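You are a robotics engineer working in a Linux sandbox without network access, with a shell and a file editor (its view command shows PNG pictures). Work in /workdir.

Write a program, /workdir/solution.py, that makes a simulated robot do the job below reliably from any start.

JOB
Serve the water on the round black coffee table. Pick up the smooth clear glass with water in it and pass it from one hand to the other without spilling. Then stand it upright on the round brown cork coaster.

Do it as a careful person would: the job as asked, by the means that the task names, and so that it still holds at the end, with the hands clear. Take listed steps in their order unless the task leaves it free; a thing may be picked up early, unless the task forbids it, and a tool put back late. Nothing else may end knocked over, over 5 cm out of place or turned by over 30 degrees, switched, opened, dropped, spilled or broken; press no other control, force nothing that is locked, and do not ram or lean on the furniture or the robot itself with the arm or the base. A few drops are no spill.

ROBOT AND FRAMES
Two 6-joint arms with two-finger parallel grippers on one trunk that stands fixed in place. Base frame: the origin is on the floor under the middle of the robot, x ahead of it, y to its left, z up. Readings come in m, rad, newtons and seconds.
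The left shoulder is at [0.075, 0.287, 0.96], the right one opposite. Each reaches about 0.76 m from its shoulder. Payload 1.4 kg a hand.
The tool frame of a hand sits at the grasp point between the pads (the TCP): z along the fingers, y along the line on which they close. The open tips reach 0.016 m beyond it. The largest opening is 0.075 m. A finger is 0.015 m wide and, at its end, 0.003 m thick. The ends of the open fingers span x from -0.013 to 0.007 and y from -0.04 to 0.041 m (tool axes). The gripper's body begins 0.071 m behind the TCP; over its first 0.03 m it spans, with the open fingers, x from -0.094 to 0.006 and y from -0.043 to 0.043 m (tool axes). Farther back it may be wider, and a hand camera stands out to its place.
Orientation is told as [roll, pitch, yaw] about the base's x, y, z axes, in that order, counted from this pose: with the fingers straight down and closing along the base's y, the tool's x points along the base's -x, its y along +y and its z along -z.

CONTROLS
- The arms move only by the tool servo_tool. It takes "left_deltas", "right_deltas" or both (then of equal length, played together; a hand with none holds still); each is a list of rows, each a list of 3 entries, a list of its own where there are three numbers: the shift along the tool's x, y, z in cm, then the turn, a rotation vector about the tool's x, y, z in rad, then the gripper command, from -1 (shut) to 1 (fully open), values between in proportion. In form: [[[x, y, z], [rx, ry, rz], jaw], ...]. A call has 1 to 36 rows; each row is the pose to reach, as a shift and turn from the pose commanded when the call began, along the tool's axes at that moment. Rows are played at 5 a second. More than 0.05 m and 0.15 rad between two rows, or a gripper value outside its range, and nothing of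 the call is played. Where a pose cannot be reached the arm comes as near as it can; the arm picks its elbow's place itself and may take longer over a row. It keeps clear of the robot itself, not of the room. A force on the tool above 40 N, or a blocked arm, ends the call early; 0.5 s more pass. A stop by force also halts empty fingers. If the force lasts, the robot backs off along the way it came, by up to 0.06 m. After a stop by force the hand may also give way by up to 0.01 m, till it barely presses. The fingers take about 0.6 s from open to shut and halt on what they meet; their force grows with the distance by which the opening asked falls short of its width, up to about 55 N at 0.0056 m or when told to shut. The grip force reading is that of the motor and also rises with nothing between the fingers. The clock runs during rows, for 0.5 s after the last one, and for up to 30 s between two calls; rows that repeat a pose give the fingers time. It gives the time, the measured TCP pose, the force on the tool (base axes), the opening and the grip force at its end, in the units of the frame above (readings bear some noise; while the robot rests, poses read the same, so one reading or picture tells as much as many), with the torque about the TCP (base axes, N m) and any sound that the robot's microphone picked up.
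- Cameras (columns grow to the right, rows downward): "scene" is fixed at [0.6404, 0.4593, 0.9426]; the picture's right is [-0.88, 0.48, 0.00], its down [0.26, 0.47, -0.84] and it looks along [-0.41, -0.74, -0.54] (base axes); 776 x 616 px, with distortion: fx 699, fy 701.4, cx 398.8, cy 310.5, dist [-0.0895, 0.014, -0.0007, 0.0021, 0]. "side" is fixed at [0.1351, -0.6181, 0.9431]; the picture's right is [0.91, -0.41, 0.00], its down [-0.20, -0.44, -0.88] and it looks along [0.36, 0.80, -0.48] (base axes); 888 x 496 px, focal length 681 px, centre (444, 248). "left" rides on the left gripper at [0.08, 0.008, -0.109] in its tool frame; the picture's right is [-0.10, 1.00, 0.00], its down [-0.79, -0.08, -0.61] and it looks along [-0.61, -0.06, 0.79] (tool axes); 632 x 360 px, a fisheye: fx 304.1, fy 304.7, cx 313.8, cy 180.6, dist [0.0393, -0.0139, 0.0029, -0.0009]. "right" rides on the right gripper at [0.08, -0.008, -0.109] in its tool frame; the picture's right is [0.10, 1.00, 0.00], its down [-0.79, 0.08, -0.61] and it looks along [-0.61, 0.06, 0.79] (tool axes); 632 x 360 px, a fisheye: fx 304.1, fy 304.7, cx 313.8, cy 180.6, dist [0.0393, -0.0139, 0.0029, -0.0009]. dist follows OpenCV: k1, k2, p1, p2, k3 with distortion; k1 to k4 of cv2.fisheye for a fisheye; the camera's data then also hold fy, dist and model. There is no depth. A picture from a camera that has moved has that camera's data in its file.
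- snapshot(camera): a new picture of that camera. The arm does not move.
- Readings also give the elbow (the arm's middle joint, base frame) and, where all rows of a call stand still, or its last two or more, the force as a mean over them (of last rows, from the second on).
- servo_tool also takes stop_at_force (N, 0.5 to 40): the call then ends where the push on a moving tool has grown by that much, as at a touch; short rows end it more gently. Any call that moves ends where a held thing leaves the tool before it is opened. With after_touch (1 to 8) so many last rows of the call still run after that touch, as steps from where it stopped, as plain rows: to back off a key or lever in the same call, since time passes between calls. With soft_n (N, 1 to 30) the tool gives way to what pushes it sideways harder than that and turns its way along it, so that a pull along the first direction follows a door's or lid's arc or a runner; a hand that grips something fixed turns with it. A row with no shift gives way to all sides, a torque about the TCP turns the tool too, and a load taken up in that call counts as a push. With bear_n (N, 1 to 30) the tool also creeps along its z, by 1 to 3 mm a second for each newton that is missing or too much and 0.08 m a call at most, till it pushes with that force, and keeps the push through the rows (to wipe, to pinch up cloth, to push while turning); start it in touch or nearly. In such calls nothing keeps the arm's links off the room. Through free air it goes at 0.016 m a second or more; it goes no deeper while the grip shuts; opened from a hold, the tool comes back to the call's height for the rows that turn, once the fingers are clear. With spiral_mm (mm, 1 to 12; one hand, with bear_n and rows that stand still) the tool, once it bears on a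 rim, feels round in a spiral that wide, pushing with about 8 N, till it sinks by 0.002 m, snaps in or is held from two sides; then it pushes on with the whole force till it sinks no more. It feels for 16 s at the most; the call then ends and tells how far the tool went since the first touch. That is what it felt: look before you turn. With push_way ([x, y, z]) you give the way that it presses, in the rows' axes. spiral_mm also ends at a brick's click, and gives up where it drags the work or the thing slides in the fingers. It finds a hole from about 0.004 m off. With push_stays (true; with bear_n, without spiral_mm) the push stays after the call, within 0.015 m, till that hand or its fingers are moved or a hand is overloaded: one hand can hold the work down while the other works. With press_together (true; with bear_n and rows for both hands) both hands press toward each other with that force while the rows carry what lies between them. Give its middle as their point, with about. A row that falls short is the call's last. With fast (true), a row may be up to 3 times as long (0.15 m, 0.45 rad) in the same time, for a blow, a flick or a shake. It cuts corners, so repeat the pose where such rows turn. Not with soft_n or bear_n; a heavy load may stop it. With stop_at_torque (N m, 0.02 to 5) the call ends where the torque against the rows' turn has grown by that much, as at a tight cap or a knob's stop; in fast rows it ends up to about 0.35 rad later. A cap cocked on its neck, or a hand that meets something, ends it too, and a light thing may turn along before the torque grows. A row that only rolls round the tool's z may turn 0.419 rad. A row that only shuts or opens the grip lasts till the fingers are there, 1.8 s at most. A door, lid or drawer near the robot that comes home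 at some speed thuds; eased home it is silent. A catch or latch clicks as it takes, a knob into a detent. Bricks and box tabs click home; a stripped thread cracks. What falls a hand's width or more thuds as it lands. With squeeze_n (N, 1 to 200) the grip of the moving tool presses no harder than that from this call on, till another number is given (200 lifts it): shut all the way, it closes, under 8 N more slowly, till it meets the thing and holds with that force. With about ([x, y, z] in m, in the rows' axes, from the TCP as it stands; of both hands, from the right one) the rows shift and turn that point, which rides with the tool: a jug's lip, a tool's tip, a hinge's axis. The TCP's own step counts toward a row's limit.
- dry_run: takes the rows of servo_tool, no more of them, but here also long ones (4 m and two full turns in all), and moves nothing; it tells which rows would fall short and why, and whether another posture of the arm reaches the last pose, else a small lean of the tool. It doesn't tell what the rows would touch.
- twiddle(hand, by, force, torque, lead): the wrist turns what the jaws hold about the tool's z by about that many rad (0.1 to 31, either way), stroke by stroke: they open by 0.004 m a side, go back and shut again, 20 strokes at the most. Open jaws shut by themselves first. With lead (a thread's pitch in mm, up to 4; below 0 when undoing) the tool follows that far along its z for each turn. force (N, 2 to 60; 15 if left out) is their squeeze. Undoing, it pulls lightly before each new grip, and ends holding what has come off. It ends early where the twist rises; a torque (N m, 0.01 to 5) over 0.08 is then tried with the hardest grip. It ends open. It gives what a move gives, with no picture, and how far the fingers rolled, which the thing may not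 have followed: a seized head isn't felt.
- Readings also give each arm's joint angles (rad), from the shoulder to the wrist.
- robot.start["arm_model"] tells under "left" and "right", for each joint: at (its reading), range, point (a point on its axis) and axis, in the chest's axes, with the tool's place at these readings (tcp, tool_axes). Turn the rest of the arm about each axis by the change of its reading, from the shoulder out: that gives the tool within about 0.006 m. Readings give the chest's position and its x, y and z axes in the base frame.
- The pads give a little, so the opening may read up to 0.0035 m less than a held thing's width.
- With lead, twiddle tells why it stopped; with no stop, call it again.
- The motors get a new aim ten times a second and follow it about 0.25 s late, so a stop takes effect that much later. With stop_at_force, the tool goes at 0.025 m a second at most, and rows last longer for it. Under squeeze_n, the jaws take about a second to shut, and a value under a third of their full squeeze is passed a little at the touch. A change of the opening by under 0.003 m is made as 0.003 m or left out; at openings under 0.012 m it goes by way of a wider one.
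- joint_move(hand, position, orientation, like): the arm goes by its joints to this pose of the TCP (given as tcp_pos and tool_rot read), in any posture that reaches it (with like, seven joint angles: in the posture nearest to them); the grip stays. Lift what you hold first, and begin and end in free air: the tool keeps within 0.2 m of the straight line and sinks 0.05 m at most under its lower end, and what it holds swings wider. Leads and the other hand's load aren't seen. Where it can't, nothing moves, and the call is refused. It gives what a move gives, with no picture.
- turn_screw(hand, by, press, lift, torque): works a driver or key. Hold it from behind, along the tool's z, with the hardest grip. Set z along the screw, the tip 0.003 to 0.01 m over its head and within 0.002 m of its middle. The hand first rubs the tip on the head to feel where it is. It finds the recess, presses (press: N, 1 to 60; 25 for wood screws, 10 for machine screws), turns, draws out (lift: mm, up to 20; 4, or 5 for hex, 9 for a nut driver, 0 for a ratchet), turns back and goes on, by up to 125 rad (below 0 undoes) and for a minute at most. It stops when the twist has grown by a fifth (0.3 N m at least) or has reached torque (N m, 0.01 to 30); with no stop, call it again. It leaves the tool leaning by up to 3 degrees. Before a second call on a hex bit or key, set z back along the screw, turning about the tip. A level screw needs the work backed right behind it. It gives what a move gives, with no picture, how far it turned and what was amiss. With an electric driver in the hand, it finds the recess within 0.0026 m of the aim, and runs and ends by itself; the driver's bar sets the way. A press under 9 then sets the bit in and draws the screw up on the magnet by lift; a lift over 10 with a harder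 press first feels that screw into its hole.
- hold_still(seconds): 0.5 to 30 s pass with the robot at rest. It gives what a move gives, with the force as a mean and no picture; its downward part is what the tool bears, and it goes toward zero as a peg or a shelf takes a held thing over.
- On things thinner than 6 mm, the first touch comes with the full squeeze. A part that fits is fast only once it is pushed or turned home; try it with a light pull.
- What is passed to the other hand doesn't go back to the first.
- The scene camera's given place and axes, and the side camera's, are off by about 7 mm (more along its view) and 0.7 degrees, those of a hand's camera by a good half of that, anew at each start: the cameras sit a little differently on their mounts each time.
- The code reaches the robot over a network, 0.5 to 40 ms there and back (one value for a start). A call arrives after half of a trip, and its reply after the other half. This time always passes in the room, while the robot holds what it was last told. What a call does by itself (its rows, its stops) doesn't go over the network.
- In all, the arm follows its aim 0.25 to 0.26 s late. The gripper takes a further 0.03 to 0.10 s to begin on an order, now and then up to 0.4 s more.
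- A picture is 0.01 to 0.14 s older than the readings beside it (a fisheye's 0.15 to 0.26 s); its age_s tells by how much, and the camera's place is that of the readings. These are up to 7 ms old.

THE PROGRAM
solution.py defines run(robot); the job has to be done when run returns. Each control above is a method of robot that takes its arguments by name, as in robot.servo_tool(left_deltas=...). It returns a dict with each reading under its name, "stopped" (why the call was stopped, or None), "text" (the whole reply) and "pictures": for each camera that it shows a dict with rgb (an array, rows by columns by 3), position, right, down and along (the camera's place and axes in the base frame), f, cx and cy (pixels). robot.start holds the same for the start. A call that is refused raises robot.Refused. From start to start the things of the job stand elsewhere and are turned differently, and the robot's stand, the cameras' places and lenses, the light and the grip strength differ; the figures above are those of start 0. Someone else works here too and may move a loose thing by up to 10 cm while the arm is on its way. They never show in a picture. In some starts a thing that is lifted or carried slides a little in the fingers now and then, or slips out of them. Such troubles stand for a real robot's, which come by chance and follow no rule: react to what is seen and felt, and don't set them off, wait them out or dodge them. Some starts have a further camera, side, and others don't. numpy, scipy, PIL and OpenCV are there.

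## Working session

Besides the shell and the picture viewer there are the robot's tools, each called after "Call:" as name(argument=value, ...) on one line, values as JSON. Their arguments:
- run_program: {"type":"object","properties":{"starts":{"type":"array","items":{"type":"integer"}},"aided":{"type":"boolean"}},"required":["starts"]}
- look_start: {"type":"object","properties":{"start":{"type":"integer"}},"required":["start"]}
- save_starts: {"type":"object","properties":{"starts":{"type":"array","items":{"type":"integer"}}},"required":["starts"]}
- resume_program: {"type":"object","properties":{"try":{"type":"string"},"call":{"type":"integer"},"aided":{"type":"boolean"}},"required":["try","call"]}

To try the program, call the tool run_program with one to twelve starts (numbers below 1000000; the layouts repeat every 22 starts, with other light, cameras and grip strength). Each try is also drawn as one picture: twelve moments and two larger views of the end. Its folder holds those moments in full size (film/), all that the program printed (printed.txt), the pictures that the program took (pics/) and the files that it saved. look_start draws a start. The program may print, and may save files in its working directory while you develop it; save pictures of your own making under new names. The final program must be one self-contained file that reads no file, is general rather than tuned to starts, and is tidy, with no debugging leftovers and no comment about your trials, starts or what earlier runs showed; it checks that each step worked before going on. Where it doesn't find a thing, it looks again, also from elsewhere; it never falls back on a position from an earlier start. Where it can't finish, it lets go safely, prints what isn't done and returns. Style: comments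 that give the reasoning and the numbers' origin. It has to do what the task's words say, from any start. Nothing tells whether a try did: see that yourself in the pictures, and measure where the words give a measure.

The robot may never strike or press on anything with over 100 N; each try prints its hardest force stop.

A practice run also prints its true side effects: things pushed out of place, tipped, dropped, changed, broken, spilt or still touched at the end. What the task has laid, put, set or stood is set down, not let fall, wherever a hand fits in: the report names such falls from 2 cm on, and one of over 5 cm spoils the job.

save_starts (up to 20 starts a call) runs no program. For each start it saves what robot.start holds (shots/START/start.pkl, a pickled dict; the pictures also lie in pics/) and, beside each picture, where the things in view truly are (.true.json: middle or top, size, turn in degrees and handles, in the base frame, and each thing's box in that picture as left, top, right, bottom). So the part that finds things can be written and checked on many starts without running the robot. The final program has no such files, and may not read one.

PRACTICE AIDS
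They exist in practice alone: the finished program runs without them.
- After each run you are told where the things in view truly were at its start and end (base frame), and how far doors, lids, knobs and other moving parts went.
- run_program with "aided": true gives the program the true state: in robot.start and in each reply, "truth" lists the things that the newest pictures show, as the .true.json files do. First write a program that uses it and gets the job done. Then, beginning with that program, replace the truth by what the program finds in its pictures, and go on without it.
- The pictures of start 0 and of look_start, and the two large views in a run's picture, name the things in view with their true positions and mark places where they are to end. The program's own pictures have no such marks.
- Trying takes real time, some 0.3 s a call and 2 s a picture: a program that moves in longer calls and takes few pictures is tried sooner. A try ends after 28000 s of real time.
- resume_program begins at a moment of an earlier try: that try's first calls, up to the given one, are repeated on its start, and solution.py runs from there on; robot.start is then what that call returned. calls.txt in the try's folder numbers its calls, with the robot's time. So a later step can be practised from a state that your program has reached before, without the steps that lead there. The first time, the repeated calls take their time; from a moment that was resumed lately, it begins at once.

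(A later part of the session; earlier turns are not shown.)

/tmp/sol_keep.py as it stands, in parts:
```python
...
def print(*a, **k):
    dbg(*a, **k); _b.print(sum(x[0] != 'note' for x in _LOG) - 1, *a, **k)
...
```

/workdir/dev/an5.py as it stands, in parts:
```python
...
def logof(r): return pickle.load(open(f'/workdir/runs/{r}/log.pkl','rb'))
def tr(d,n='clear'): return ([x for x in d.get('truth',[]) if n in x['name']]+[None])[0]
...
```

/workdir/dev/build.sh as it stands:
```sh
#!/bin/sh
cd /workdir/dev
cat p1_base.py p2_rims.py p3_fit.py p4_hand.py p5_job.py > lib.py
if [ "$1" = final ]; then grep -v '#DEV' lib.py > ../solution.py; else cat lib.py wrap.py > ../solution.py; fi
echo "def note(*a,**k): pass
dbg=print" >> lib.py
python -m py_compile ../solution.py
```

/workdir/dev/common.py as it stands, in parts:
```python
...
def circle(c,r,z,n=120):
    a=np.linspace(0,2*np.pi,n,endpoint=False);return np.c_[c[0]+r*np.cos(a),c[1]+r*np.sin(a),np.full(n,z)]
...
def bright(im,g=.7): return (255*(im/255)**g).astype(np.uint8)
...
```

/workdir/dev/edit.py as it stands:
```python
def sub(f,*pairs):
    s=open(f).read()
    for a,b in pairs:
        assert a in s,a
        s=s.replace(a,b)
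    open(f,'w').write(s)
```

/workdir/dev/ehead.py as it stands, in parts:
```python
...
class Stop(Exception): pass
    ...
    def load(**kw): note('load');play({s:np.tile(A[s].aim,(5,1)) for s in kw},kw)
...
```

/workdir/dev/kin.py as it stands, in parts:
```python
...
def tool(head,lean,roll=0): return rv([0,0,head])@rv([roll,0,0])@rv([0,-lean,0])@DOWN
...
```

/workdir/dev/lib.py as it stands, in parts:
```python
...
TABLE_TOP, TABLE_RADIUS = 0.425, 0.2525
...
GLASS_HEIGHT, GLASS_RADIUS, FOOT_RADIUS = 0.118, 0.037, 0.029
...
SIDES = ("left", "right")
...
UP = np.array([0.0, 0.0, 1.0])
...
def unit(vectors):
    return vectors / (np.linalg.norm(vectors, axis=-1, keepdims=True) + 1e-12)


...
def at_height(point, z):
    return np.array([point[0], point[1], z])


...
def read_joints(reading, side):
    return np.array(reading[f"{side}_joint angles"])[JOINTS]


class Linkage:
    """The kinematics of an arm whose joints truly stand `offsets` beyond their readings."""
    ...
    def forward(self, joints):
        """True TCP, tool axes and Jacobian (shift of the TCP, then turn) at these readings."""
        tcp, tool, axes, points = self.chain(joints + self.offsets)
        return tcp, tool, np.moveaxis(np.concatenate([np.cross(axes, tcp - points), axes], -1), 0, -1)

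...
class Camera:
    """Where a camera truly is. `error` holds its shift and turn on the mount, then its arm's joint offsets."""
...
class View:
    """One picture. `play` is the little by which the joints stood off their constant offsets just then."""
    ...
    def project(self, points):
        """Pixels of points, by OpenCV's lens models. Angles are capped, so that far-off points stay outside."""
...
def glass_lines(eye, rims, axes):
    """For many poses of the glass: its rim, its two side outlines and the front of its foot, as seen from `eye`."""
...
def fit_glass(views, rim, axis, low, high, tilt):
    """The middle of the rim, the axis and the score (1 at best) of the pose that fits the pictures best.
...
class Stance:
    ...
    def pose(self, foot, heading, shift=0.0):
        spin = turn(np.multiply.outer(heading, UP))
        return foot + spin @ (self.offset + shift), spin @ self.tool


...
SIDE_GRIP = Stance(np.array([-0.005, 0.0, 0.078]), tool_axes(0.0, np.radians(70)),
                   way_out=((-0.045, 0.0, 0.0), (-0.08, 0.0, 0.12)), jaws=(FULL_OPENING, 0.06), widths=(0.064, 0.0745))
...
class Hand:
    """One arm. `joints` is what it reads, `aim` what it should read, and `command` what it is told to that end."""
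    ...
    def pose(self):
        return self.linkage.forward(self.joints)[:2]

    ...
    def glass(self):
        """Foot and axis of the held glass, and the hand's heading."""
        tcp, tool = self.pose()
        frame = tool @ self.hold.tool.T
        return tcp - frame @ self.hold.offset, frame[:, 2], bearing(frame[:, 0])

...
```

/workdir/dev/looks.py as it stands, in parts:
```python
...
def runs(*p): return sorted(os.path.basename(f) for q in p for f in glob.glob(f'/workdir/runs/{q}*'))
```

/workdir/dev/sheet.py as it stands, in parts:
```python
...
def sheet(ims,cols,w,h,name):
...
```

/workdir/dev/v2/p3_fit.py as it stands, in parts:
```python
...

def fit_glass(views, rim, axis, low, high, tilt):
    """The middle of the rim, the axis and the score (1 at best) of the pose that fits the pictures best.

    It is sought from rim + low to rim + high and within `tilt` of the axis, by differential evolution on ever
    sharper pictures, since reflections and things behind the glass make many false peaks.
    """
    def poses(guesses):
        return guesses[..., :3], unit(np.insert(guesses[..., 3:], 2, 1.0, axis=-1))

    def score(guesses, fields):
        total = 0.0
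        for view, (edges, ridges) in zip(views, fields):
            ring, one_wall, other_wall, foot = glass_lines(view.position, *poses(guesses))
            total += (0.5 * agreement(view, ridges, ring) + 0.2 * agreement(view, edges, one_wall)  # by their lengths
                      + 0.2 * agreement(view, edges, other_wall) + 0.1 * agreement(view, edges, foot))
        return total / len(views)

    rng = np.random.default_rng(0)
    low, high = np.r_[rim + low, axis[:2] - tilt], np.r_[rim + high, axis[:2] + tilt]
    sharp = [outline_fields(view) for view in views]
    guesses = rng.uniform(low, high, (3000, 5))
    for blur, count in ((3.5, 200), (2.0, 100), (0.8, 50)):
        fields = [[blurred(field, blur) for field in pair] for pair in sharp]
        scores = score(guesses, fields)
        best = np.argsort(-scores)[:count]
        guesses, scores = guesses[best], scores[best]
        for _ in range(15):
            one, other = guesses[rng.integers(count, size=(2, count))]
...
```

```bash
cd /workdir/dev; cat looks.py; echo ----; cat t_fit2.py; echo ----; cat t_own.py; echo ----; cat shows3.py; echo ----; cat sheet.py; ls ../runs | cut -c1-3 | sort | uniq -c; df -h /workdir | tail -1; du -sh ../runs
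```

```text
from an5 import *
def looks(r):
    """yield (n, tag, views, reading, found, later-closed reading)"""
    L=logof(r);st=L[0][2];n=0;found=None;out=[]
    for i,(m,kw,d,t) in enumerate(L):
        if m not in('note','start'): n+=1
        if m in('servo_tool','hold_still'): last=d;tag=t
        if t=='found': found=kw
        if t=='look':
            cams={c:Camera(st,c) for c in st['pictures']}
            for c in cams: cams[c].error[:]=kw['errs'][c]
            closed=next((x[2] for x in L[i:] if 'close_on>set_jaw' in x[3]),None)
            out.append(dict(n=n,tag=tag,views=[],reading=last,found=found,closed=closed,truth=[],start=st))
        if m=='snapshot': out[-1]['views'].append(View(cams[kw['camera']],d['pictures'][kw['camera']],last));out[-1]['truth']+=d.get('truth',[])
    return out
def runs(*p): return sorted(os.path.basename(f) for q in p for f in glob.glob(f'/workdir/runs/{q}*'))
----
from t_fit import *
acc=[];ring=[]
for r in sys.argv[1:]:
    S=[x for x in closeups(r,('survey','end','set')) if x[1].camera.name=='right'];c=S[0][2];out=r
    for V in ([x[1] for x in S[:4]],*[[x[1]] for x in S[2:4]]):
        rim,ax,s=fit_glass(V,c+.059*UP,UP,-np.full(3,.012),np.full(3,.012),.0);out+=' | %s %.2f'%(1000*(rim-.059*ax-c),s)
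    for tag,v,c,t in S[4:]:
        rim,ax,s=fit_glass([v],c+.059*UP,UP,-np.full(3,.012),np.full(3,.012),.0);out+=' | %s %.2f'%(1000*(rim-.059*ax-c),s)
        if t==0:
            E,Rg=edge_field(v);P=lib.PROFILE.copy();row=[]
            for dr in np.arange(-4,3.1,.5):
                lib.PROFILE=P+[0,dr/1000];_,a,b,f=glass_lines(v.position,rim[None],ax[None])
                row.append([agreement(v,E,a[:,i:i+2])[0]+agreement(v,E,b[:,i:i+2])[0] for i in range(14)]+[2*agreement(v,E,f)[0]])
            lib.PROFILE=P;acc.append(row)
    print(out)
print((50*np.mean(acc,0)).round().astype(int))
----
from looks import *
from multiprocessing import Pool
np.set_printoptions(formatter={'float':'{:5.1f}'.format},linewidth=250)
def f(r):
    Ls=looks(r);F=next(l['found'] for l in Ls if l['found']);st=Ls[0]['start'];off=at_height(F['C']-tr(st,'coaster')['centre'],0);out=[]
    pick=[l for l in Ls if l['tag'].endswith('pick_up>look')][:2]
    last=[l for l in Ls if 'serve>carry>watch' in l['tag']][-1:]
    for l,s in [(x,'right') for x in pick[1:]]+[(x,'left') for x in last]:
        g=tr(l);v=next(v for v in l['views'] if v.camera.name==s)
        if s=='right':
            true=np.array(g['centre'])+.059*UP;ax=UP
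        else:
            rim0,ax,_=fit_glass(l['views'],np.array(g['centre'])+off+.059*UP,UP,[-.02]*3,[.02]*3,.2);true=np.array(g['centre'])+.059*ax
        rim,axis,sc=fit_glass([v],true+off,ax,[-.025]*3,[.025]*3,.015)
        H=turn((bearing(v.tool[:,1])-np.pi/2)*UP);raw=read_pose(l['reading'],s)[0];tcp=v.tcp+true-rim
        out.append('%s true-model %s true-read %s sc %.2f o %s'%(s[0],1000*(tcp+off-v.tcp)@H,1000*(tcp-raw)@H,sc,np.degrees(v.camera.error[6:])))
    return r[4:]+' '+' | '.join(out)
if __name__=='__main__':
    with Pool(2) as p: print('\n'.join(p.map(f,[r for r in runs('016','018') if r!='016_start211'])))
----
from an5 import *
r=sys.argv[1];L=logof(r);n=0;ims=[];lo,hi=map(int,sys.argv[2:4]);st=L[0][2];cams={c:Camera(st,c) for c in st['pictures']}
for m,kw,d,t in L:
    if m not in('note','start'): n+=1
    if m in('servo_tool','hold_still'): last=d
    if m=='note' and t=='state': S=kw
    if m=='snapshot' and lo<=n<=hi:
        c=kw['camera'];im=bright(d['pictures'][c]['rgb'],.6)
        if c not in SIDES:
            p=min((read_pose(last,s)[0] for s in SIDES),key=lambda p:p[2]);u=project(d['pictures'][c],p+.02*UP).astype(int)+400
            im=np.pad(im,((400,400),(400,400),(0,0)))[u[1]-150:u[1]+150,u[0]-200:u[0]+200]
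        else: im=im[:,76:556]
        if im.size: ims.append((f'{n} {c}',im))
k=1 if len(ims)>8 else 1.0
sheet(ims,len(cams),480,360,'/tmp/a.png')
----
import sys,cv2
from common import *
def sheet(ims,cols,w,h,name):
    rows=(len(ims)+cols-1)//cols
    S=np.zeros((rows*h,cols*w,3),np.uint8)
    for i,(lab,im) in enumerate(ims):
        k=min(w/im.shape[1],h/im.shape[0])
        r=cv2.resize(im,(int(im.shape[1]*k),int(im.shape[0]*k)),interpolation=cv2.INTER_AREA if k<1 else cv2.INTER_CUBIC)
        r=np.ascontiguousarray(r[:,:,::-1]) if r.ndim==3 else cv2.cvtColor(r,cv2.COLOR_GRAY2BGR)
        cv2.putText(r,str(lab),(3,14),0,0.5,(0,255,255),1)
        S[i//cols*h:i//cols*h+r.shape[0],i%cols*w:i%cols*w+r.shape[1]]=r
    cv2.imwrite(name,S)
if __name__=='__main__':
    sheet([(s,load(s)['pictures']['scene']['rgb']) for s in range(12)],4,500,380,'/tmp/a.png')
    sheet([(s,load(s)['pictures']['right']['rgb']) for s in range(12)],3,632,360,'/tmp/b.png')
    d=load(0)['pictures']
    sheet([('',d['scene']['rgb'][240:440,60:360]),('',d['side']['rgb'][296:496,480:780]),('',d['left']['rgb'][90:290,80:380]),('',d['right']['rgb'][90:290,280:580])],2,900,600,'/tmp/c.png')
      1 003
      1 004
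      6 005
      6 006
      2 007
     12 008
     10 009
      7 010
      5 011
      3 012
     10 013
     12 014
      1 015
     12 016
      1 017
     12 018
      1 019
      1 020
     12 021
     12 022
      8 023
      8 024
     12 025
     12 026
/dev/vda        252G   17G   65G  20% /
15G	../runs
```

```bash
cd /workdir/dev; mkdir -p /tmp/ds; cat > mkds.py <<'E'
# data set of all looks at a held glass, with the true slide
from looks import *
from multiprocessing import Pool
def f(r):
    try: L=logof(r)
    except Exception as e: return r,0
    st=L[0][2]
    if 'truth' not in st: return r,0
    n=0;out=[];grips={};ref={};cur=None;off=None
    for m,kw,d,t in L:
        if m not in('note','start'): n+=1
        if m in('servo_tool','hold_still'): last=d;tag=t
        if t=='found': F=kw;off=at_height(kw['C']-(tr(last,'coaster') or tr(st,'coaster'))['centre'],0)
        if t=='state':
            S=kw
            for s in SIDES:
                if not kw[s]['hold']: grips.pop(s,None);ref.pop(s,None)
                elif s not in grips: grips[s]=kw[s]['hold']
                if s in grips and s not in ref and 'set_jaw' in tag and tr(last):
                    p,R,_=Linkage(st,s,kw[s]['err'][6:]).forward(read_joints(last,s));ref[s]=grips[s][1]@R.T@(tr(last)['centre']+off-p)
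        if t=='look':
            cur=None
            s=max(SIDES,key=lambda s:S[s]['load'])
            if S[s]['load'] and s in ref and last[s+'_gripper_width']>.0012 and tr(last):
                cur=dict(run=r,n=n,tag=tag,side=s,grip=grips[s],hold=S[s]['hold'],both=len(grips)>1,errs=kw['errs'],pics={},reading={k:v for k,v in last.items() if k!='pictures'},off=off,ref=ref[s],truth=tr(last),found=F);out.append(cur)
        if m=='snapshot' and cur:
            cur['pics'][kw['camera']]=d['pictures'][kw['camera']]
            cur['truth']=tr(d) or cur['truth']
    pickle.dump((st,out),open(f'/tmp/ds/{r}.pkl','wb'))
    return r,len(out)
if __name__=='__main__':
    with Pool(2) as p: print(p.map(f,runs(*sys.argv[1:])))
E
time python mkds.py 016 018 021 022 023 024 026; du -sh /tmp/ds
cat > ds.py <<'E'
from looks import *
import lib
lib.dbg=lambda *a,**k:None
def items(r):
    st,out=pickle.load(open(f'/tmp/ds/{r}.pkl','rb'))
    for o in out:
        cams={c:Camera(st,c) for c in st['pictures']}
        for c in cams: cams[c].error[:]=o['errs'][c]
        o['views']=[View(cams[c],p,o['reading']) for c,p in o['pics'].items()]
        h=Hand(cams[o['side']],st);h.joints=read_joints(o['reading'],o['side'])
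        h.grip=min([SIDE_GRIP]+h.pinches,key=lambda g:np.abs(g.tool-o['grip'][1]).sum());h.hold=replace(h.grip,offset=o['hold'][0],tool=o['hold'][1])
        o['hand']=h;o['pinch']=h.grip is not SIDE_GRIP
        p,R=h.pose();o['rel']=h.grip.tool@R.T@(o['truth']['centre']+o['off']-p);o['slide']=o['rel']-o['ref']
        o['own']=next(v for v in o['views'] if v.camera.name==o['side'])
        yield o
def allruns(*p): return sorted(os.path.basename(f)[:-4] for q in (p or ['']) for f in glob.glob(f'/tmp/ds/{q}*.pkl'))
E
cat > sh4.py <<'E'
from ds import *
ims=[]
for a in sys.argv[1:]:
    r,ns=a.split(':');ns=list(map(int,ns.split(',')))
    for o in items(r):
        if o['n'] in ns:
            h=o['hand'];foot,axis,_=h.glass();drop=min(foot[2]-TABLE_TOP+.01,.065)
            rim,ax,s=fit_glass(o['views'],foot+GLASS_HEIGHT*axis,axis,[-.014,-.014,-drop],[.014,.014,.01],np.radians(11))
            V=sorted(o['views'],key=lambda v:v.camera.name)
            for v in V:
                k=1 if v is o['own'] else 2
                im=cv2.resize(bright(v.data['rgb'],.6),None,fx=k,fy=k,interpolation=cv2.INTER_CUBIC)
                for l in glass_lines(v.position,rim[None],ax[None]):
                    for u in (v.project(l[0])+.5)*k-.5: cv2.circle(im,tuple(u.round().astype(int).tolist()),1,(255,0,0),-1)
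                u=(v.project(np.array(o['truth']['centre']))*k).astype(int)+400
                if k==1: u=np.array([716,580])
                ims.append((f"{o['n']} {v.camera.name}",np.pad(im,((400,400),(400,400),(0,0)))[u[1]-180:u[1]+180,u[0]-200:u[0]+200]))
            if len(V)<4: ims.append(('',ims[-1][1]*0))
sheet(ims,4,400,360,'/tmp/a.png')
E
python sh4.py 026_start10:98,110 026_start5:179,185
```

```text
[('016_start203', 9), ('016_start210', 8), ('016_start211', 9), ('016_start212', 8), ('016_start213', 8), ('016_start214', 8), ('016_start215', 8), ('016_start216', 10), ('016_start217', 8), ('016_start218', 8), ('016_start219', 9), ('016_start220', 9), ('018_start211', 7), ('018_start221', 7), ('018_start222', 9), ('018_start223', 9), ('018_start224', 8), ('018_start225', 9), ('018_start226', 8), ('018_start227', 10), ('018_start228', 8), ('018_start229', 10), ('018_start230', 8), ('018_start233', 7), ('021_start243', 7), ('021_start244', 10), ('021_start245', 10), ('021_start246', 8), ('021_start248', 8), ('021_start249', 10), ('021_start250', 8), ('021_start251', 10), ('021_start252', 9), ('021_start253', 9), ('021_start254', 12), ('021_start255', 12), ('022_start256', 8), ('022_start257', 9), ('022_start258', 10), ('022_start259', 8), ('022_start260', 10), ('022_start261', 8), ('022_start262', 8), ('022_start263', 9), ('022_start264', 9), ('022_start265', 8), ('022_start266', 8), ('022_start269', 13), ('023_start258', 9), ('023_start269', 12), ('023_start270', 9), ('023_start271', 9), ('023_start272', 8), ('023_start273', 8), ('023_start274', 8), ('023_start275', 8), ('024_start102', 11), ('024_start108', 10), ('024_start203', 9), ('024_start223', 10), ('024_start226', 8), ('024_start229', 8), ('024_start269', 9), ('024_start3', 8), ('026_start0', 11), ('026_start10',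 10), ('026_start13', 10), ('026_start16', 10), ('026_start18', 12), ('026_start269', 11), ('026_start3', 9), ('026_start301', 8), ('026_start4', 10), ('026_start5', 16), ('026_start6', 11), ('026_start7', 11)]
3.0G	/tmp/ds
real	0m9.815s
user	0m2.915s
sys	0m7.928s
```

View /tmp/a.png

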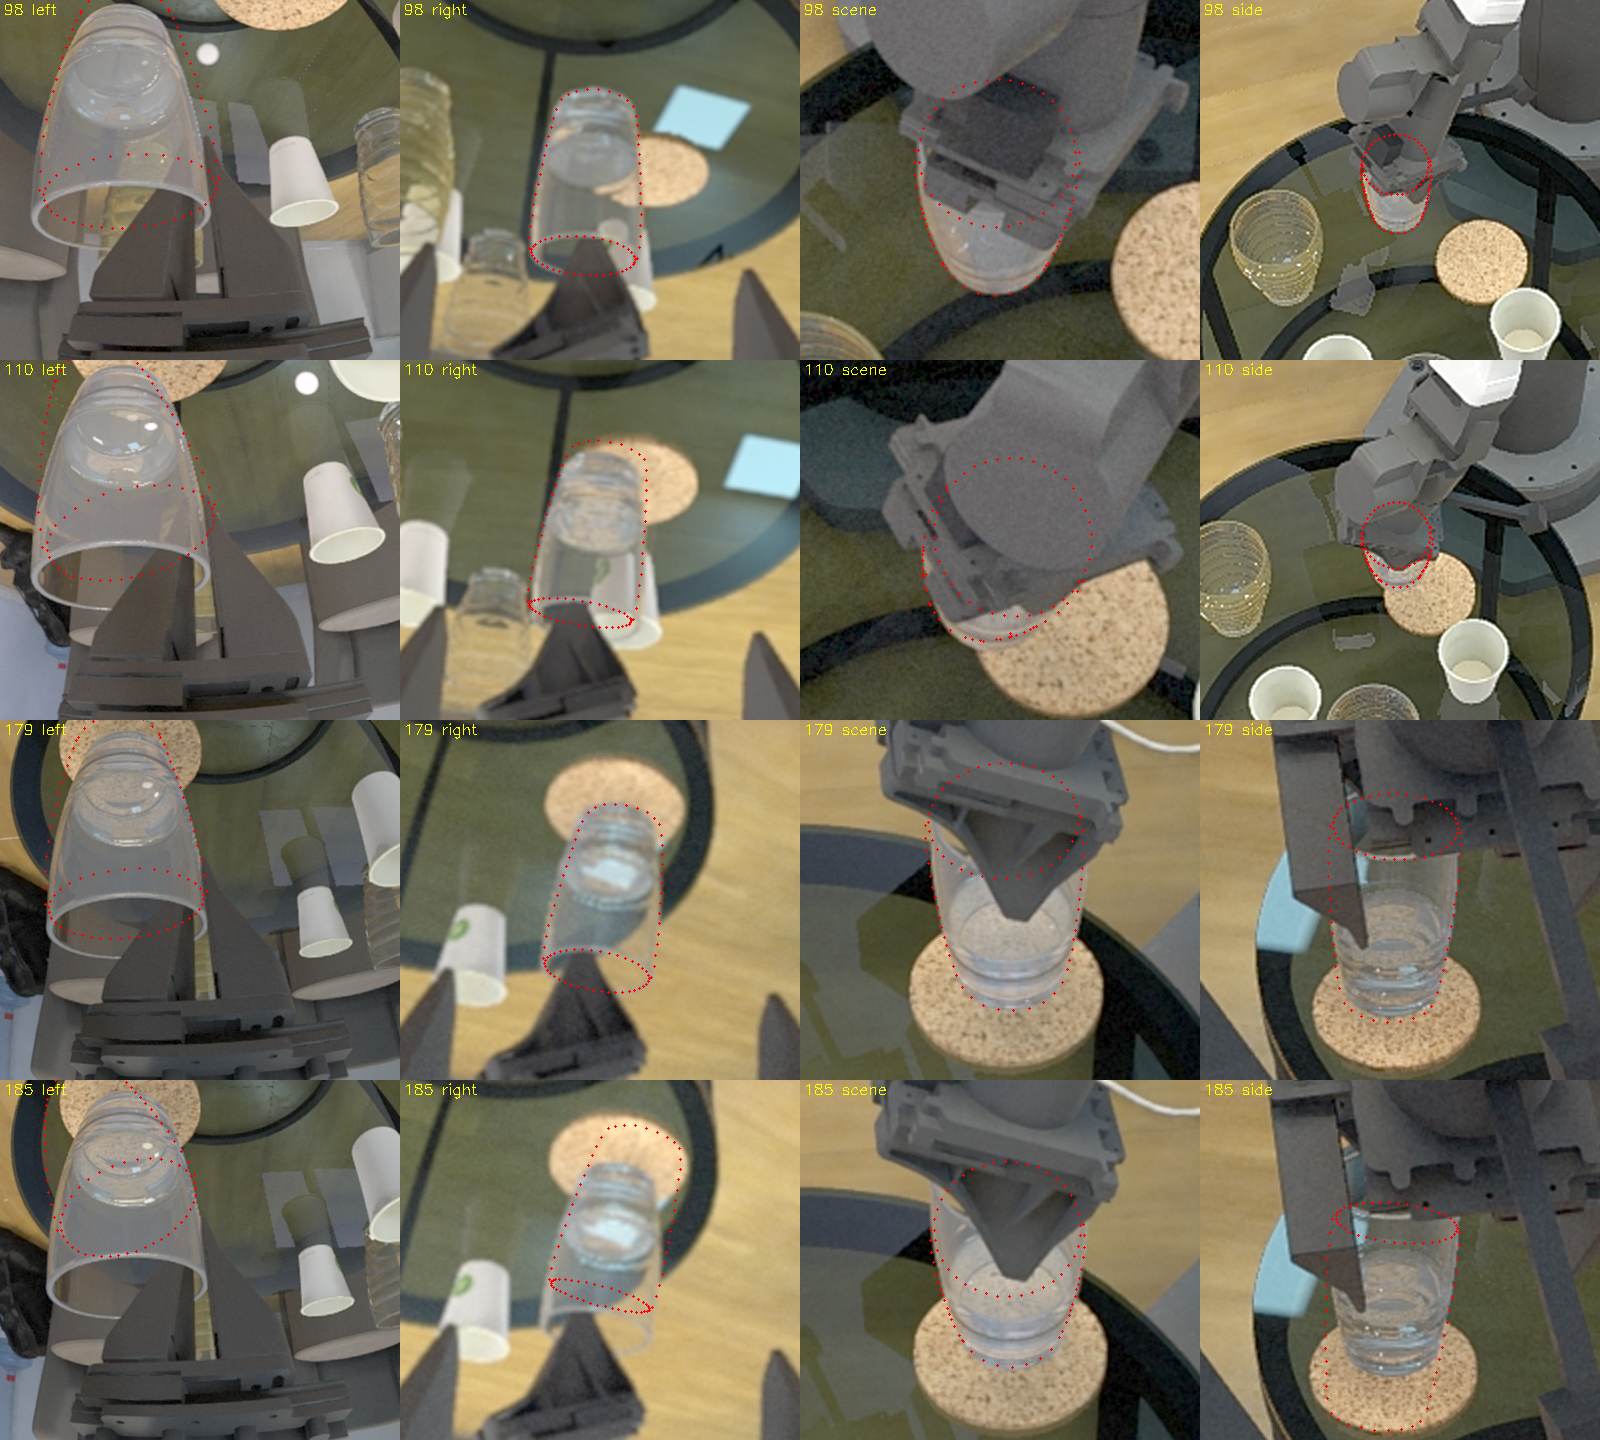

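```bash
cd /workdir/dev; python - <<'E'
from edit import sub
sub('p3_fit.py',
('''def fit_glass(views, rim, axis, low, high, tilt):
    """The middle of the rim, the axis and the score (1 at best) of the pose that fits the pictures best.

    It is sought from rim + low to rim + high and within `tilt` of the axis, by differential evolution on ever
    sharper pictures, since reflections and things behind the glass make many false peaks.
    """
    def poses(guesses):
        return guesses[..., :3], unit(np.insert(guesses[..., 3:], 2, 1.0, axis=-1))
''','''def fit_glass(views, rim, frame, low, high):
    """The middle of the rim, the axis and the score (1 at best) of the pose that fits the pictures best.

    `low` and `high` bound the rim's shift along the frame's three axes, then the axis's lean toward its x and y.
    The search is by differential evolution on ever sharper pictures, since reflections make many false peaks.
    """
    def poses(guesses):
        return rim + guesses[..., :3] @ frame.T, unit(np.insert(guesses[..., 3:], 2, 1.0, axis=-1)) @ frame.T
'''),
('''    low, high = np.r_[rim + low, axis[:2] - tilt], np.r_[rim + high, axis[:2] + tilt]
''',''))
E
./build.sh; cat > t_h.py <<'E'
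from ds import *
from multiprocessing import Pool
np.set_printoptions(formatter={'float':'{:5.1f}'.format},linewidth=250)
W={True:([-.015,-.002,-.04,-.25,.05],[.012,.008,.012,.25,.14]),False:([-.025,-.004,-.055,-.25,-.04],[.015,.004,.012,.25,.04])}
def est(o,views):
    h=o['hand'];tcp,tool=h.pose();F=tool@h.grip.tool.T;r0=tcp+F@(GLASS_HEIGHT*UP-h.grip.offset)
    rim,ax,s=fit_glass(views,r0,F,*W[o['pinch']])
    return np.r_[1000*(rim-r0)@F,np.degrees((ax@F)[:2]),100*s]
def f(r):
    return [(r,o['n'],o['pinch'],o['both'],1000*(o['rel']+o['hand'].grip.offset-.059*UP),1000*o['slide'],o['truth']['tilt'],est(o,[o['own']])) for o in items(r)]
if __name__=='__main__':
    with Pool(2) as p: R=sum(p.map(f,allruns(*sys.argv[1:])),[])
    pickle.dump(R,open('/tmp/R.pkl','wb'))
    for P in (True,False):
        for r,n,p,b,rel,sl,t,e in R:
            if p==P: print('%14s %3d'%(r,n),'P' if p else 'S','B' if b else ' ',rel,sl,'%2d'%t,e)
E
export OMP_NUM_THREADS=1 OPENBLAS_NUM_THREADS=1; time python t_h.py 026
```

```text
    026_start0 116 P   [ -3.3  -5.9  -3.2] [ -2.3  -2.2  -0.1]  6 [ -0.2   1.2   1.3  -0.9   5.9  65.1]
    026_start0 122 P   [ -2.9  -4.9  -3.1] [ -1.9  -1.2  -0.0]  6 [  0.2   1.0   1.2  -1.0   6.0  63.0]
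   026_start10  92 P   [ -4.9  -2.1  -4.6] [ -1.3  -0.5   0.4]  5 [ -0.8   1.0   0.9  -0.5   5.5  73.9]
   026_start10  98 P   [ -5.7  -0.4  -5.2] [ -2.1   1.2  -0.3]  5 [ -0.9   1.0   0.9  -0.5   5.5  74.7]
   026_start10 104 P   [ -6.5  -5.7  -4.8] [ -2.9  -4.0   0.1]  5 [ -0.7   0.9   0.8  -0.7   5.4  74.6]
   026_start10 110 P   [ -6.1  -7.7  -4.5] [ -2.5  -6.0   0.4]  5 [ -0.4   0.8   0.7  -0.9   5.4  73.9]
   026_start10 115 P   [ -6.1  -7.7  -4.5] [ -2.5  -6.0   0.4]  5 [ -0.5   0.8   0.7  -0.9   5.5  74.1]
   026_start13  92 P   [ -1.9  -3.4   0.5] [ -1.9   0.5  -0.4]  5 [ -0.7   1.4   2.3  -0.2   5.5  68.3]
   026_start13  98 P   [ -1.9  -2.5   0.7] [ -1.9   1.4  -0.2]  6 [ -0.6   1.3   2.3  -0.3   5.6  66.9]
   026_start13 104 P   [ -2.4  -4.6   1.1] [ -2.4  -0.7   0.1]  6 [ -0.3   1.1   2.1  -0.3   5.6  65.8]
   026_start13 110 P   [ -1.5  -6.0   1.0] [ -1.5  -2.1   0.0]  5 [  0.1   0.9   2.1  -0.7   5.7  64.8]
   026_start13 116 P   [ -0.4  -6.6   2.0] [ -0.4  -2.6   1.1]  6 [ -0.4   1.1   2.3  -0.5   5.7  70.7]
   026_start16  92 P   [ -0.2  -2.8  -0.7] [ -1.7  -0.2  -2.7]  6 [ -0.4   1.6   3.6  -1.6   6.2  72.7]
   026_start16  98 P   [  1.5  -3.6   2.0] [ -0.1  -1.0   0.0]  6 [ -0.4   1.5   3.6  -1.5   6.2  72.2]
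   026_start16 104 P   [ -0.5  -5.7   0.0] [ -2.1  -3.2  -1.9]  6 [ -0.1   1.4   3.5  -1.5   6.2  73.9]
   026_start16 110 P   [  1.7  -5.4   1.4] [  0.1  -2.8  -0.5]  6 [  0.1   1.2   3.4  -1.7   6.3  70.3]
   026_start16 116 P   [  1.8  -6.2   2.1] [  0.2  -3.6   0.2]  6 [ -0.0   1.5   3.6  -2.0   6.6  64.7]
   026_start18 110 P   [ -1.4  -6.6  -3.0] [ -1.3  -0.7  -1.4]  6 [  0.6   0.8  -1.3  -0.0   5.9  67.2]
   026_start18 116 P   [ -0.5  -5.4  -2.6] [ -0.4   0.6  -1.1]  6 [  0.6   1.0  -1.1   0.1   5.8  64.1]
   026_start18 122 P   [ -0.1  -6.0  -2.9] [ -0.0  -0.0  -1.3]  6 [  0.8   0.8  -1.3  -0.1   5.7  61.0]
   026_start18 128 P   [  0.6  -4.5  -3.3] [  0.7   1.5  -1.7]  6 [  2.2   0.6  -1.0  -1.9   5.2  57.6]
  026_start269 147 P   [ -3.2  -4.3  -3.7] [ -1.6  -2.6   0.2]  5 [ -0.0   0.6  -0.3   0.1   5.3  69.7]
  026_start269 153 P   [ -2.5  -2.9  -3.5] [ -0.9  -1.3   0.4]  5 [ -0.3   0.9  -0.1  -0.0   5.4  70.3]
  026_start269 159 P   [ -3.1  -1.6  -3.9] [ -1.5   0.0   0.0]  5 [ -0.0   0.5  -0.4   0.0   5.1  67.4]
  026_start269 165 P   [ -3.7  -2.5  -4.5] [ -2.1  -0.9  -0.6]  5 [  0.3   0.6  -0.4  -0.0   5.3  71.4]
  026_start269 171 P   [ -4.0  -2.1  -5.0] [ -2.4  -0.4  -1.1]  5 [  0.1   0.6  -0.3  -0.3   5.2  70.4]
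    026_start3  92 P   [ -0.4  -4.0  -2.7] [ -1.4  -0.0  -1.1]  6 [  0.3   1.3   0.8  -0.2   6.2  75.9]
    026_start3  98 P   [  0.2  -4.2  -1.7] [ -0.9  -0.2  -0.1]  6 [  0.4   1.2   0.7   0.1   6.0  76.0]
    026_start3 104 P   [ -0.1  -6.8  -2.8] [ -1.1  -2.8  -1.1]  6 [  0.4   1.2   0.8  -0.3   6.1  74.5]
    026_start3 110 P   [  0.5  -6.5  -1.3] [ -0.5  -2.5   0.3]  6 [  0.6   1.3   0.8  -0.3   6.4  69.5]
  026_start301  92 P   [ -3.8  -1.0  -4.3] [ -1.4   0.1  -1.3]  5 [ -0.6   1.0   1.8   0.9   5.5  69.8]
  026_start301  98 P   [ -3.2  -3.9  -2.7] [ -0.9  -2.8   0.4]  5 [ -0.7   1.1   1.9   0.8   5.4  68.2]
  026_start301 104 P   [ -2.6  -5.7  -2.7] [ -0.2  -4.6   0.3]  5 [ -0.5   0.9   1.8   0.6   5.3  69.2]
    026_start4 110 P   [  1.1  -6.6  -0.6] [  0.1   1.4  -0.4]  6 [  0.6   1.5   1.9  -0.4   6.2  74.5]
    026_start4 116 P   [  0.8  -7.9  -0.5] [ -0.1   0.2  -0.3]  6 [  1.1   1.3   1.7  -0.4   6.3  71.3]
    026_start5 161 P   [ -5.7  -4.9  -5.9] [ -1.8  -1.6  -0.8]  6 [  1.0   0.7  -1.9   0.2   5.6  72.8]
    026_start5 167 P   [ -5.8  -3.3  -6.3] [ -1.9   0.0  -1.3]  6 [  0.8   0.8  -1.9   0.1   5.7  74.7]
    026_start5 173 P   [ -4.8  -3.6  -6.7] [ -0.9  -0.3  -1.7]  6 [  1.1   0.8  -1.9  -0.3   5.5  70.6]
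    026_start5 179 P   [ -5.8  -5.4  -7.1] [ -1.9  -2.1  -2.1]  6 [  1.2   0.7  -2.0  -0.3   5.5  71.7]
    026_start5 185 P   [ -5.7  -7.3  -7.8] [ -1.7  -4.0  -2.8]  6 [  1.2   0.7  -2.1  -0.2   5.5  69.7]
    026_start5 190 P   [ -5.7  -7.3  -7.8] [ -1.7  -4.0  -2.8]  6 [  1.3   0.6  -2.1  -0.3   5.5  69.9]
    026_start5 248 P   [ -1.1  -2.1   3.0] [ -0.5   1.7   0.1]  5 [  0.1   1.8   7.3  -2.2   5.6  73.4]
    026_start5 254 P   [ -2.7  -4.3   1.5] [ -2.1  -0.5  -1.3]  6 [  0.1   1.7   7.0  -2.8   5.9  69.4]
    026_start6 116 P   [  2.2  -3.0  -2.4] [ -1.1   1.2  -1.4]  6 [  0.2   1.1   0.2  -1.4   6.2  69.6]
    026_start6 122 P   [  2.6  -3.1  -1.8] [ -0.7   1.2  -0.7]  6 [  0.3   0.9   0.2  -1.7   6.0  66.6]
    026_start7 116 P   [  2.7  -6.2  -1.1] [ -1.0  -1.4  -1.5]  6 [  1.1   0.7   1.3  -2.2   5.8  70.3]
    026_start7 122 P   [  2.9  -4.2  -0.5] [ -0.8   0.6  -0.9]  6 [  1.1   0.7   1.4  -2.4   5.7  69.5]
    026_start0  48 S   [  3.0  -0.9  -0.5] [  0.3   2.5  -0.8]  0 [  4.6  -0.7   6.7   2.8  -1.1  47.7]
    026_start0  54 S   [  3.5  -2.2   0.3] [  0.8   1.2   0.1]  0 [  4.3  -1.2   6.2   2.8   0.5  48.5]
    026_start0  60 S   [  0.7  -3.0  -0.4] [ -2.0   0.3  -0.6]  0 [  5.9  -0.9   7.3   4.1   0.7  49.4]
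    026_start0  66 S   [ -0.8  -3.7  -1.8] [ -3.5  -0.3  -2.1]  0 [  4.3   1.4   6.1   3.4   0.7  46.2]
    026_start0  72 S   [ -2.0  -3.1  -1.7] [ -4.7   0.2  -1.9]  0 [  5.1   1.6   6.5   3.0   0.2  47.0]
    026_start0  78 S   [ -2.5  -3.6  -2.3] [ -5.2  -0.2  -2.5]  0 [  6.2   0.8   7.0   3.3  -0.2  47.4]
    026_start0  84 S   [ -2.0  -2.5  -2.4] [ -4.7   0.8  -2.6]  0 [  5.9   1.0   6.6   3.1  -0.1  46.3]
    026_start0  95 S   [ -3.2  -2.6  -2.7] [ -5.9   0.7  -3.0]  1 [  4.5   2.0   6.2   3.2   0.3  46.1]
    026_start0 103 S B [ -4.7  -1.2  -3.0] [ -7.4   2.1  -3.3]  6 [  1.3   1.6  12.0   8.9   1.0  35.9]
   026_start10  48 S   [  1.7   0.5  -0.5] [  2.2   1.3   0.0]  0 [  4.0   0.2   4.6   0.7  -0.6  54.5]
   026_start10  54 S   [  1.7   2.3  -1.2] [  2.2   3.1  -0.7]  0 [  4.2   0.2   4.5   1.0  -0.3  50.6]
   026_start10  60 S   [  2.0   1.7   0.1] [  2.5   2.5   0.6]  1 [  4.6   0.2   4.4   0.5   0.2  50.3]
   026_start10  71 S   [  1.7   1.0  -1.1] [  2.2   1.8  -0.6]  1 [  4.2   0.5   4.5   1.0  -0.0  52.0]
   026_start10  79 S B [ -0.7   1.4  -0.2] [ -0.2   2.2   0.3]  6 [ 11.5   2.8  10.1   7.6   1.1  38.6]
   026_start13  48 S   [ -1.8   2.8  -2.2] [ -0.2  -1.2  -1.3]  0 [  8.9  -0.9   6.8   1.5   0.0  54.7]
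   026_start13  54 S   [ -2.8   4.3  -3.0] [ -1.3   0.3  -2.1]  1 [  8.5  -0.8   6.7   1.8  -0.0  55.5]
   026_start13  60 S   [ -1.0   6.9  -2.3] [  0.6   2.9  -1.4]  0 [  7.8  -0.3   6.4   1.8  -0.0  54.5]
   026_start13  71 S   [ -0.5   6.9  -2.3] [  1.0   2.9  -1.4]  1 [  8.2  -0.7   6.5   1.4  -0.1  54.1]
   026_start13  79 S B [ -2.7   5.3  -1.9] [ -1.2   1.2  -1.0]  5 [ 14.9  -0.5   9.5  10.7   2.2  45.1]
   026_start16  48 S   [  0.3   0.8  -2.6] [  0.0   1.2  -2.0]  0 [  9.3  -0.3   8.3   2.6  -1.2  47.1]
   026_start16  54 S   [  1.5   2.4  -2.5] [  1.2   2.8  -1.9]  0 [  9.4   1.9   7.7   2.6  -0.2  52.8]
   026_start16  60 S   [ -1.4  -0.1  -1.7] [ -1.6   0.3  -1.1]  1 [ 14.5   2.4  10.9   4.0   2.0  42.8]
   026_start16  71 S   [ -0.4  -1.2  -1.1] [ -0.7  -0.9  -0.4]  0 [ 10.6   2.3   8.9   4.1   0.1  51.2]
   026_start16  79 S B [ -2.7  -0.5  -0.9] [ -3.0  -0.1  -0.3]  5 [ 11.6   2.9   8.9   9.9   0.8  41.0]
   026_start18  48 S   [  0.5  -4.5  -1.0] [  0.3   1.0  -0.2]  1 [ 10.9   1.4   6.3   3.3  -0.8  51.7]
   026_start18  54 S   [  0.5  -5.5  -1.2] [  0.3   0.0  -0.4]  1 [ 10.8   1.2   6.3   3.2  -0.9  50.1]
   026_start18  60 S   [ -1.5  -2.0  -2.5] [ -1.6   3.5  -1.8]  1 [ 10.2   1.1   6.1   3.2  -1.2  51.3]
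   026_start18  66 S   [ -2.1  -2.4  -3.1] [ -2.3   3.1  -2.3]  1 [ 10.0   2.5   6.1   3.0  -0.7  52.4]
   026_start18  72 S   [ -4.8  -2.9  -5.8] [ -5.0   2.6  -5.0]  1 [ 11.0   1.5   6.4   3.4  -1.0  44.7]
   026_start18  78 S   [ -4.3  -1.5  -6.2] [ -4.5   4.0  -5.4]  1 [ 11.4   1.6   6.9   3.9  -1.0  44.6]
   026_start18  89 S   [ -3.2   0.9  -6.9] [ -3.4   6.4  -6.2]  1 [  9.8   3.4   6.8   3.2  -0.0  43.2]
   026_start18  97 S B [ -5.2   0.4  -6.5] [ -5.4   5.9  -5.7]  5 [ 11.4   2.5   6.4   6.9  -1.0  45.5]
  026_start269  48 S   [  2.4   1.3  -4.0] [  0.6   3.5  -1.6]  0 [ -5.5   0.5  -2.7   0.8  -0.7  47.9]
  026_start269 103 S   [  6.4  -3.3  -1.9] [  0.6   2.0  -1.6]  0 [ -6.5  -0.4  -3.5  -1.3  -0.2  48.0]
  026_start269 109 S   [  1.0  -5.7  -3.2] [ -4.8  -0.4  -2.9]  0 [  5.1   0.8   3.1   2.3   1.2  42.5]
  026_start269 115 S   [ -1.9  -6.9  -4.0] [ -7.7  -1.7  -3.7]  1 [ 12.1   3.4   7.5   4.5  -0.6  42.0]
  026_start269 126 S   [ -1.5  -6.5  -3.4] [ -7.3  -1.2  -3.1]  0 [ 10.2   3.9   8.1   2.2   1.9  40.8]
  026_start269 134 S B [ -4.3  -5.1  -3.5] [-10.1   0.1  -3.2]  7 [  5.8   2.7   9.1   5.1   2.1  30.9]
    026_start3  48 S   [ -1.1  -2.0  -3.3] [ -1.2   0.7  -1.7]  1 [ 11.1   3.2   6.6   6.1   0.2  39.6]
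    026_start3  54 S   [ -1.2  -2.8  -3.2] [ -1.3  -0.0  -1.6]  1 [ 15.0   0.9   9.5   9.3  -0.0  36.1]
    026_start3  60 S   [ -1.7  -2.8  -3.7] [ -1.8  -0.1  -2.0]  1 [ 12.7  -2.5   7.3   5.5   0.2  38.3]
    026_start3  71 S   [ -2.0  -0.3  -6.1] [ -2.1   2.5  -4.5]  1 [ 12.6  -2.7   6.9   4.7  -0.0  43.0]
    026_start3  79 S B [ -4.0  -1.5  -5.2] [ -4.2   1.3  -3.6]  5 [ 11.5   3.3   6.7   5.6   2.3  34.8]
  026_start301  48 S   [  3.7  -3.8  -0.0] [ -0.9   0.9  -0.6]  0 [  1.7  -1.5   5.6   5.3  -0.1  46.2]
  026_start301  54 S   [  0.1  -6.8  -0.7] [ -4.5  -2.1  -1.2]  1 [  5.2   1.1   6.3   4.0   0.9  43.0]
  026_start301  60 S   [ -2.4  -8.4  -4.1] [ -7.0  -3.7  -4.6]  2 [  2.9  -1.2   5.2   3.0  -0.3  46.6]
  026_start301  71 S   [ -0.2  -8.0  -5.0] [ -4.8  -3.3  -5.5]  5 [  2.4  -0.8   3.4  -1.4   0.3  42.5]
  026_start301  79 S B [ -5.6  -6.4  -4.2] [-10.2  -1.7  -4.7]  6 [  5.1  -3.5   5.2  10.7  -1.5  36.4]
    026_start4  48 S   [ -2.0  -4.3  -3.3] [ -1.0   1.9  -2.2]  0 [  6.8   0.8   5.1   0.5  -1.0  46.3]
    026_start4  54 S   [ -1.6  -5.3  -1.8] [ -0.6   0.9  -0.8]  0 [  5.9   3.7   5.9   1.9   0.5  45.0]
    026_start4  60 S   [ -2.4  -5.4  -2.1] [ -1.4   0.9  -1.1]  0 [  4.1  -0.0   5.9   4.0   1.5  44.1]
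    026_start4  66 S   [ -4.5  -6.2  -2.7] [ -3.5  -0.0  -1.6]  0 [  5.9   3.6   6.2   2.4   0.3  44.0]
    026_start4  72 S   [ -5.6  -6.2  -2.8] [ -4.6  -0.0  -1.7]  0 [  5.1   3.5   6.3   2.4   0.7  42.5]
    026_start4  78 S   [ -4.8  -5.2  -1.5] [ -3.9   1.0  -0.5]  0 [  4.5   3.7   6.2   2.2   1.1  41.3]
    026_start4  89 S   [ -5.4  -5.6  -2.3] [ -4.4   0.6  -1.3]  1 [  4.6   3.8   6.2   1.0   0.5  42.3]
    026_start4  97 S B [ -7.3  -5.3  -1.1] [ -6.4   0.9  -0.1]  6 [  5.6  -0.3   5.2  11.0   1.8  38.3]
    026_start5  48 S   [  2.2   0.5   0.2] [  0.0   0.4  -1.4]  5 [ -3.7   1.0   8.7   0.2   1.6  44.7]
    026_start5  54 S   [  0.3  -2.1   0.8] [ -1.9  -2.2  -0.8]  4 [ -3.0   1.6   8.8   0.3   1.2  46.7]
    026_start5  60 S   [ -3.6  -1.5 -45.6] [ -5.8  -1.6 -47.3]  1 [ -6.7  -0.2 -43.1   0.0  -0.9  31.7]
    026_start5  65 S   [ -3.6  -1.5 -45.6] [ -5.8  -1.6 -47.3]  1 [  0.6   2.4 -40.9   1.5  -0.4  27.4]
    026_start5 123 S   [  2.2  -2.1  -4.2] [ -1.2   1.7  -1.9]  0 [  7.9   3.9   5.5   3.1   0.8  47.0]
    026_start5 129 S   [  1.0  -2.1  -4.0] [ -2.4   1.7  -1.7]  0 [ 10.9   2.8   7.7   4.9   0.5  42.0]
    026_start5 140 S   [  1.5  -1.5  -4.5] [ -1.9   2.3  -2.2]  0 [ 10.5   2.8   7.4   4.8   0.1  45.3]
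    026_start5 148 S B [ -0.6  -1.6  -3.8] [ -4.0   2.2  -1.4]  6 [  7.0  -1.0   4.6  12.4  -0.0  38.7]
    026_start6  48 S   [  3.2  -1.8  -1.2] [  0.2   2.7  -1.8]  1 [  9.6   3.9   7.2   3.3   0.8  46.9]
    026_start6  54 S   [  3.6  -3.2  -0.9] [  0.6   1.3  -1.4]  2 [  9.7   4.0   7.3   3.5   1.0  45.6]
    026_start6  60 S   [  0.6  -4.3  -1.3] [ -2.4   0.1  -1.9]  1 [  9.9   4.0   7.5   3.4   0.9  49.7]
    026_start6  66 S   [ -0.2  -4.1  -1.2] [ -3.2   0.3  -1.7]  1 [  9.5   4.0   7.2   3.2   0.9  48.1]
    026_start6  72 S   [ -1.8  -4.9  -1.9] [ -4.8  -0.4  -2.4]  2 [ 10.7   2.2   7.7   3.8   2.3  42.6]
    026_start6  78 S   [ -3.2  -4.9  -2.5] [ -6.2  -0.4  -3.0]  2 [  8.1   4.0   8.3   6.5   2.3  39.9]
    026_start6  84 S   [ -3.4  -4.5  -2.9] [ -6.4  -0.0  -3.4]  1 [ 11.8   2.7   8.5   4.2   2.3  43.6]
    026_start6  95 S   [ -3.1  -5.5  -2.7] [ -6.1  -1.0  -3.2]  1 [ 10.8   3.0   8.5   4.4   2.3  44.9]
    026_start6 103 S B [ -3.4  -2.5  -1.7] [ -6.4   1.9  -2.2]  5 [  8.6   3.3   8.7   4.5   2.3  32.2]
    026_start7  48 S   [ -4.1   2.6  -3.9] [ -1.5  -2.1  -1.4]  4 [ 15.0  -0.1   5.0   5.5   1.4  50.1]
    026_start7  54 S   [ -4.2   3.1  -4.5] [ -1.6  -1.6  -1.9]  3 [ 15.0  -0.2   5.0   5.5   1.4  50.7]
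    026_start7  60 S   [ -4.2   2.4  -5.5] [ -1.6  -2.3  -3.0]  4 [ 15.0   3.0   5.0   6.2   1.3  51.3]
    026_start7  66 S   [ -3.9   2.4  -5.2] [ -1.3  -2.3  -2.6]  3 [ 15.0   3.1   4.6   6.4   1.3  53.2]
    026_start7  72 S   [ -4.1   0.8  -5.4] [ -1.5  -4.0  -2.9]  3 [ 15.0   3.4   4.7   6.2   1.5  48.3]
    026_start7  78 S   [ -3.5   0.1  -6.2] [ -0.8  -4.6  -3.6]  3 [ 15.0   3.5   4.9   6.9   1.5  47.6]
    026_start7  84 S   [ -3.4   3.3  -7.8] [ -0.8  -1.4  -5.2]  4 [ 15.0   3.9   4.7   6.1   1.9  41.9]
    026_start7  95 S   [ -3.2   1.5  -7.1] [ -0.6  -3.2  -4.6]  4 [ 15.0   3.3   4.6   6.4   1.4  43.5]
    026_start7 103 S B [ -3.8   0.3  -6.0] [ -1.2  -4.4  -3.4]  4 [ 14.8   3.5   5.0   6.0   1.4  38.2]
real	0m23.728s
user	0m41.606s
sys	0m2.657s
```

```bash
cd /workdir/dev; cat > sh4.py <<'E'
from t_h import *
ims=[]
for a in sys.argv[2:]:
    r,ns=a.split(':');ns=list(map(int,ns.split(',')))
    for o in items(r):
        if o['n'] in ns:
            h=o['hand'];tcp,tool=h.pose();F=tool@h.grip.tool.T;r0=tcp+F@(GLASS_HEIGHT*UP-h.grip.offset)
            rim,ax,s=fit_glass(o['views'] if sys.argv[1]=='all' else [o['own']],r0,F,*W[o['pinch']])
            V=sorted(o['views'],key=lambda v:v.camera.name)
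            for v in V:
                k=1 if v is o['own'] else 2
                im=cv2.resize(bright(v.data['rgb'],.6),None,fx=k,fy=k,interpolation=cv2.INTER_CUBIC)
                for l in glass_lines(v.position,rim[None],ax[None]):
                    for u in (v.project(l[0])+.5)*k-.5: cv2.circle(im,tuple(u.round().astype(int).tolist()),1,(255,0,0),-1)
                u=(v.project(np.array(o['truth']['centre']))*k).astype(int)+400
                if k==1: u=np.array([716,580])
                ims.append((f"{o['n']} {v.camera.name}",np.pad(im,((400,400),(400,400),(0,0)))[u[1]-180:u[1]+180,u[0]-200:u[0]+200]))
            if len(V)<4: ims.append(('',ims[-1][1]*0))
sheet(ims,4,400,360,'/tmp/a.png')
E
python sh4.py own 026_start3:54 026_start6:60 026_start7:60 026_start5:60
```

```text
(no output)
```

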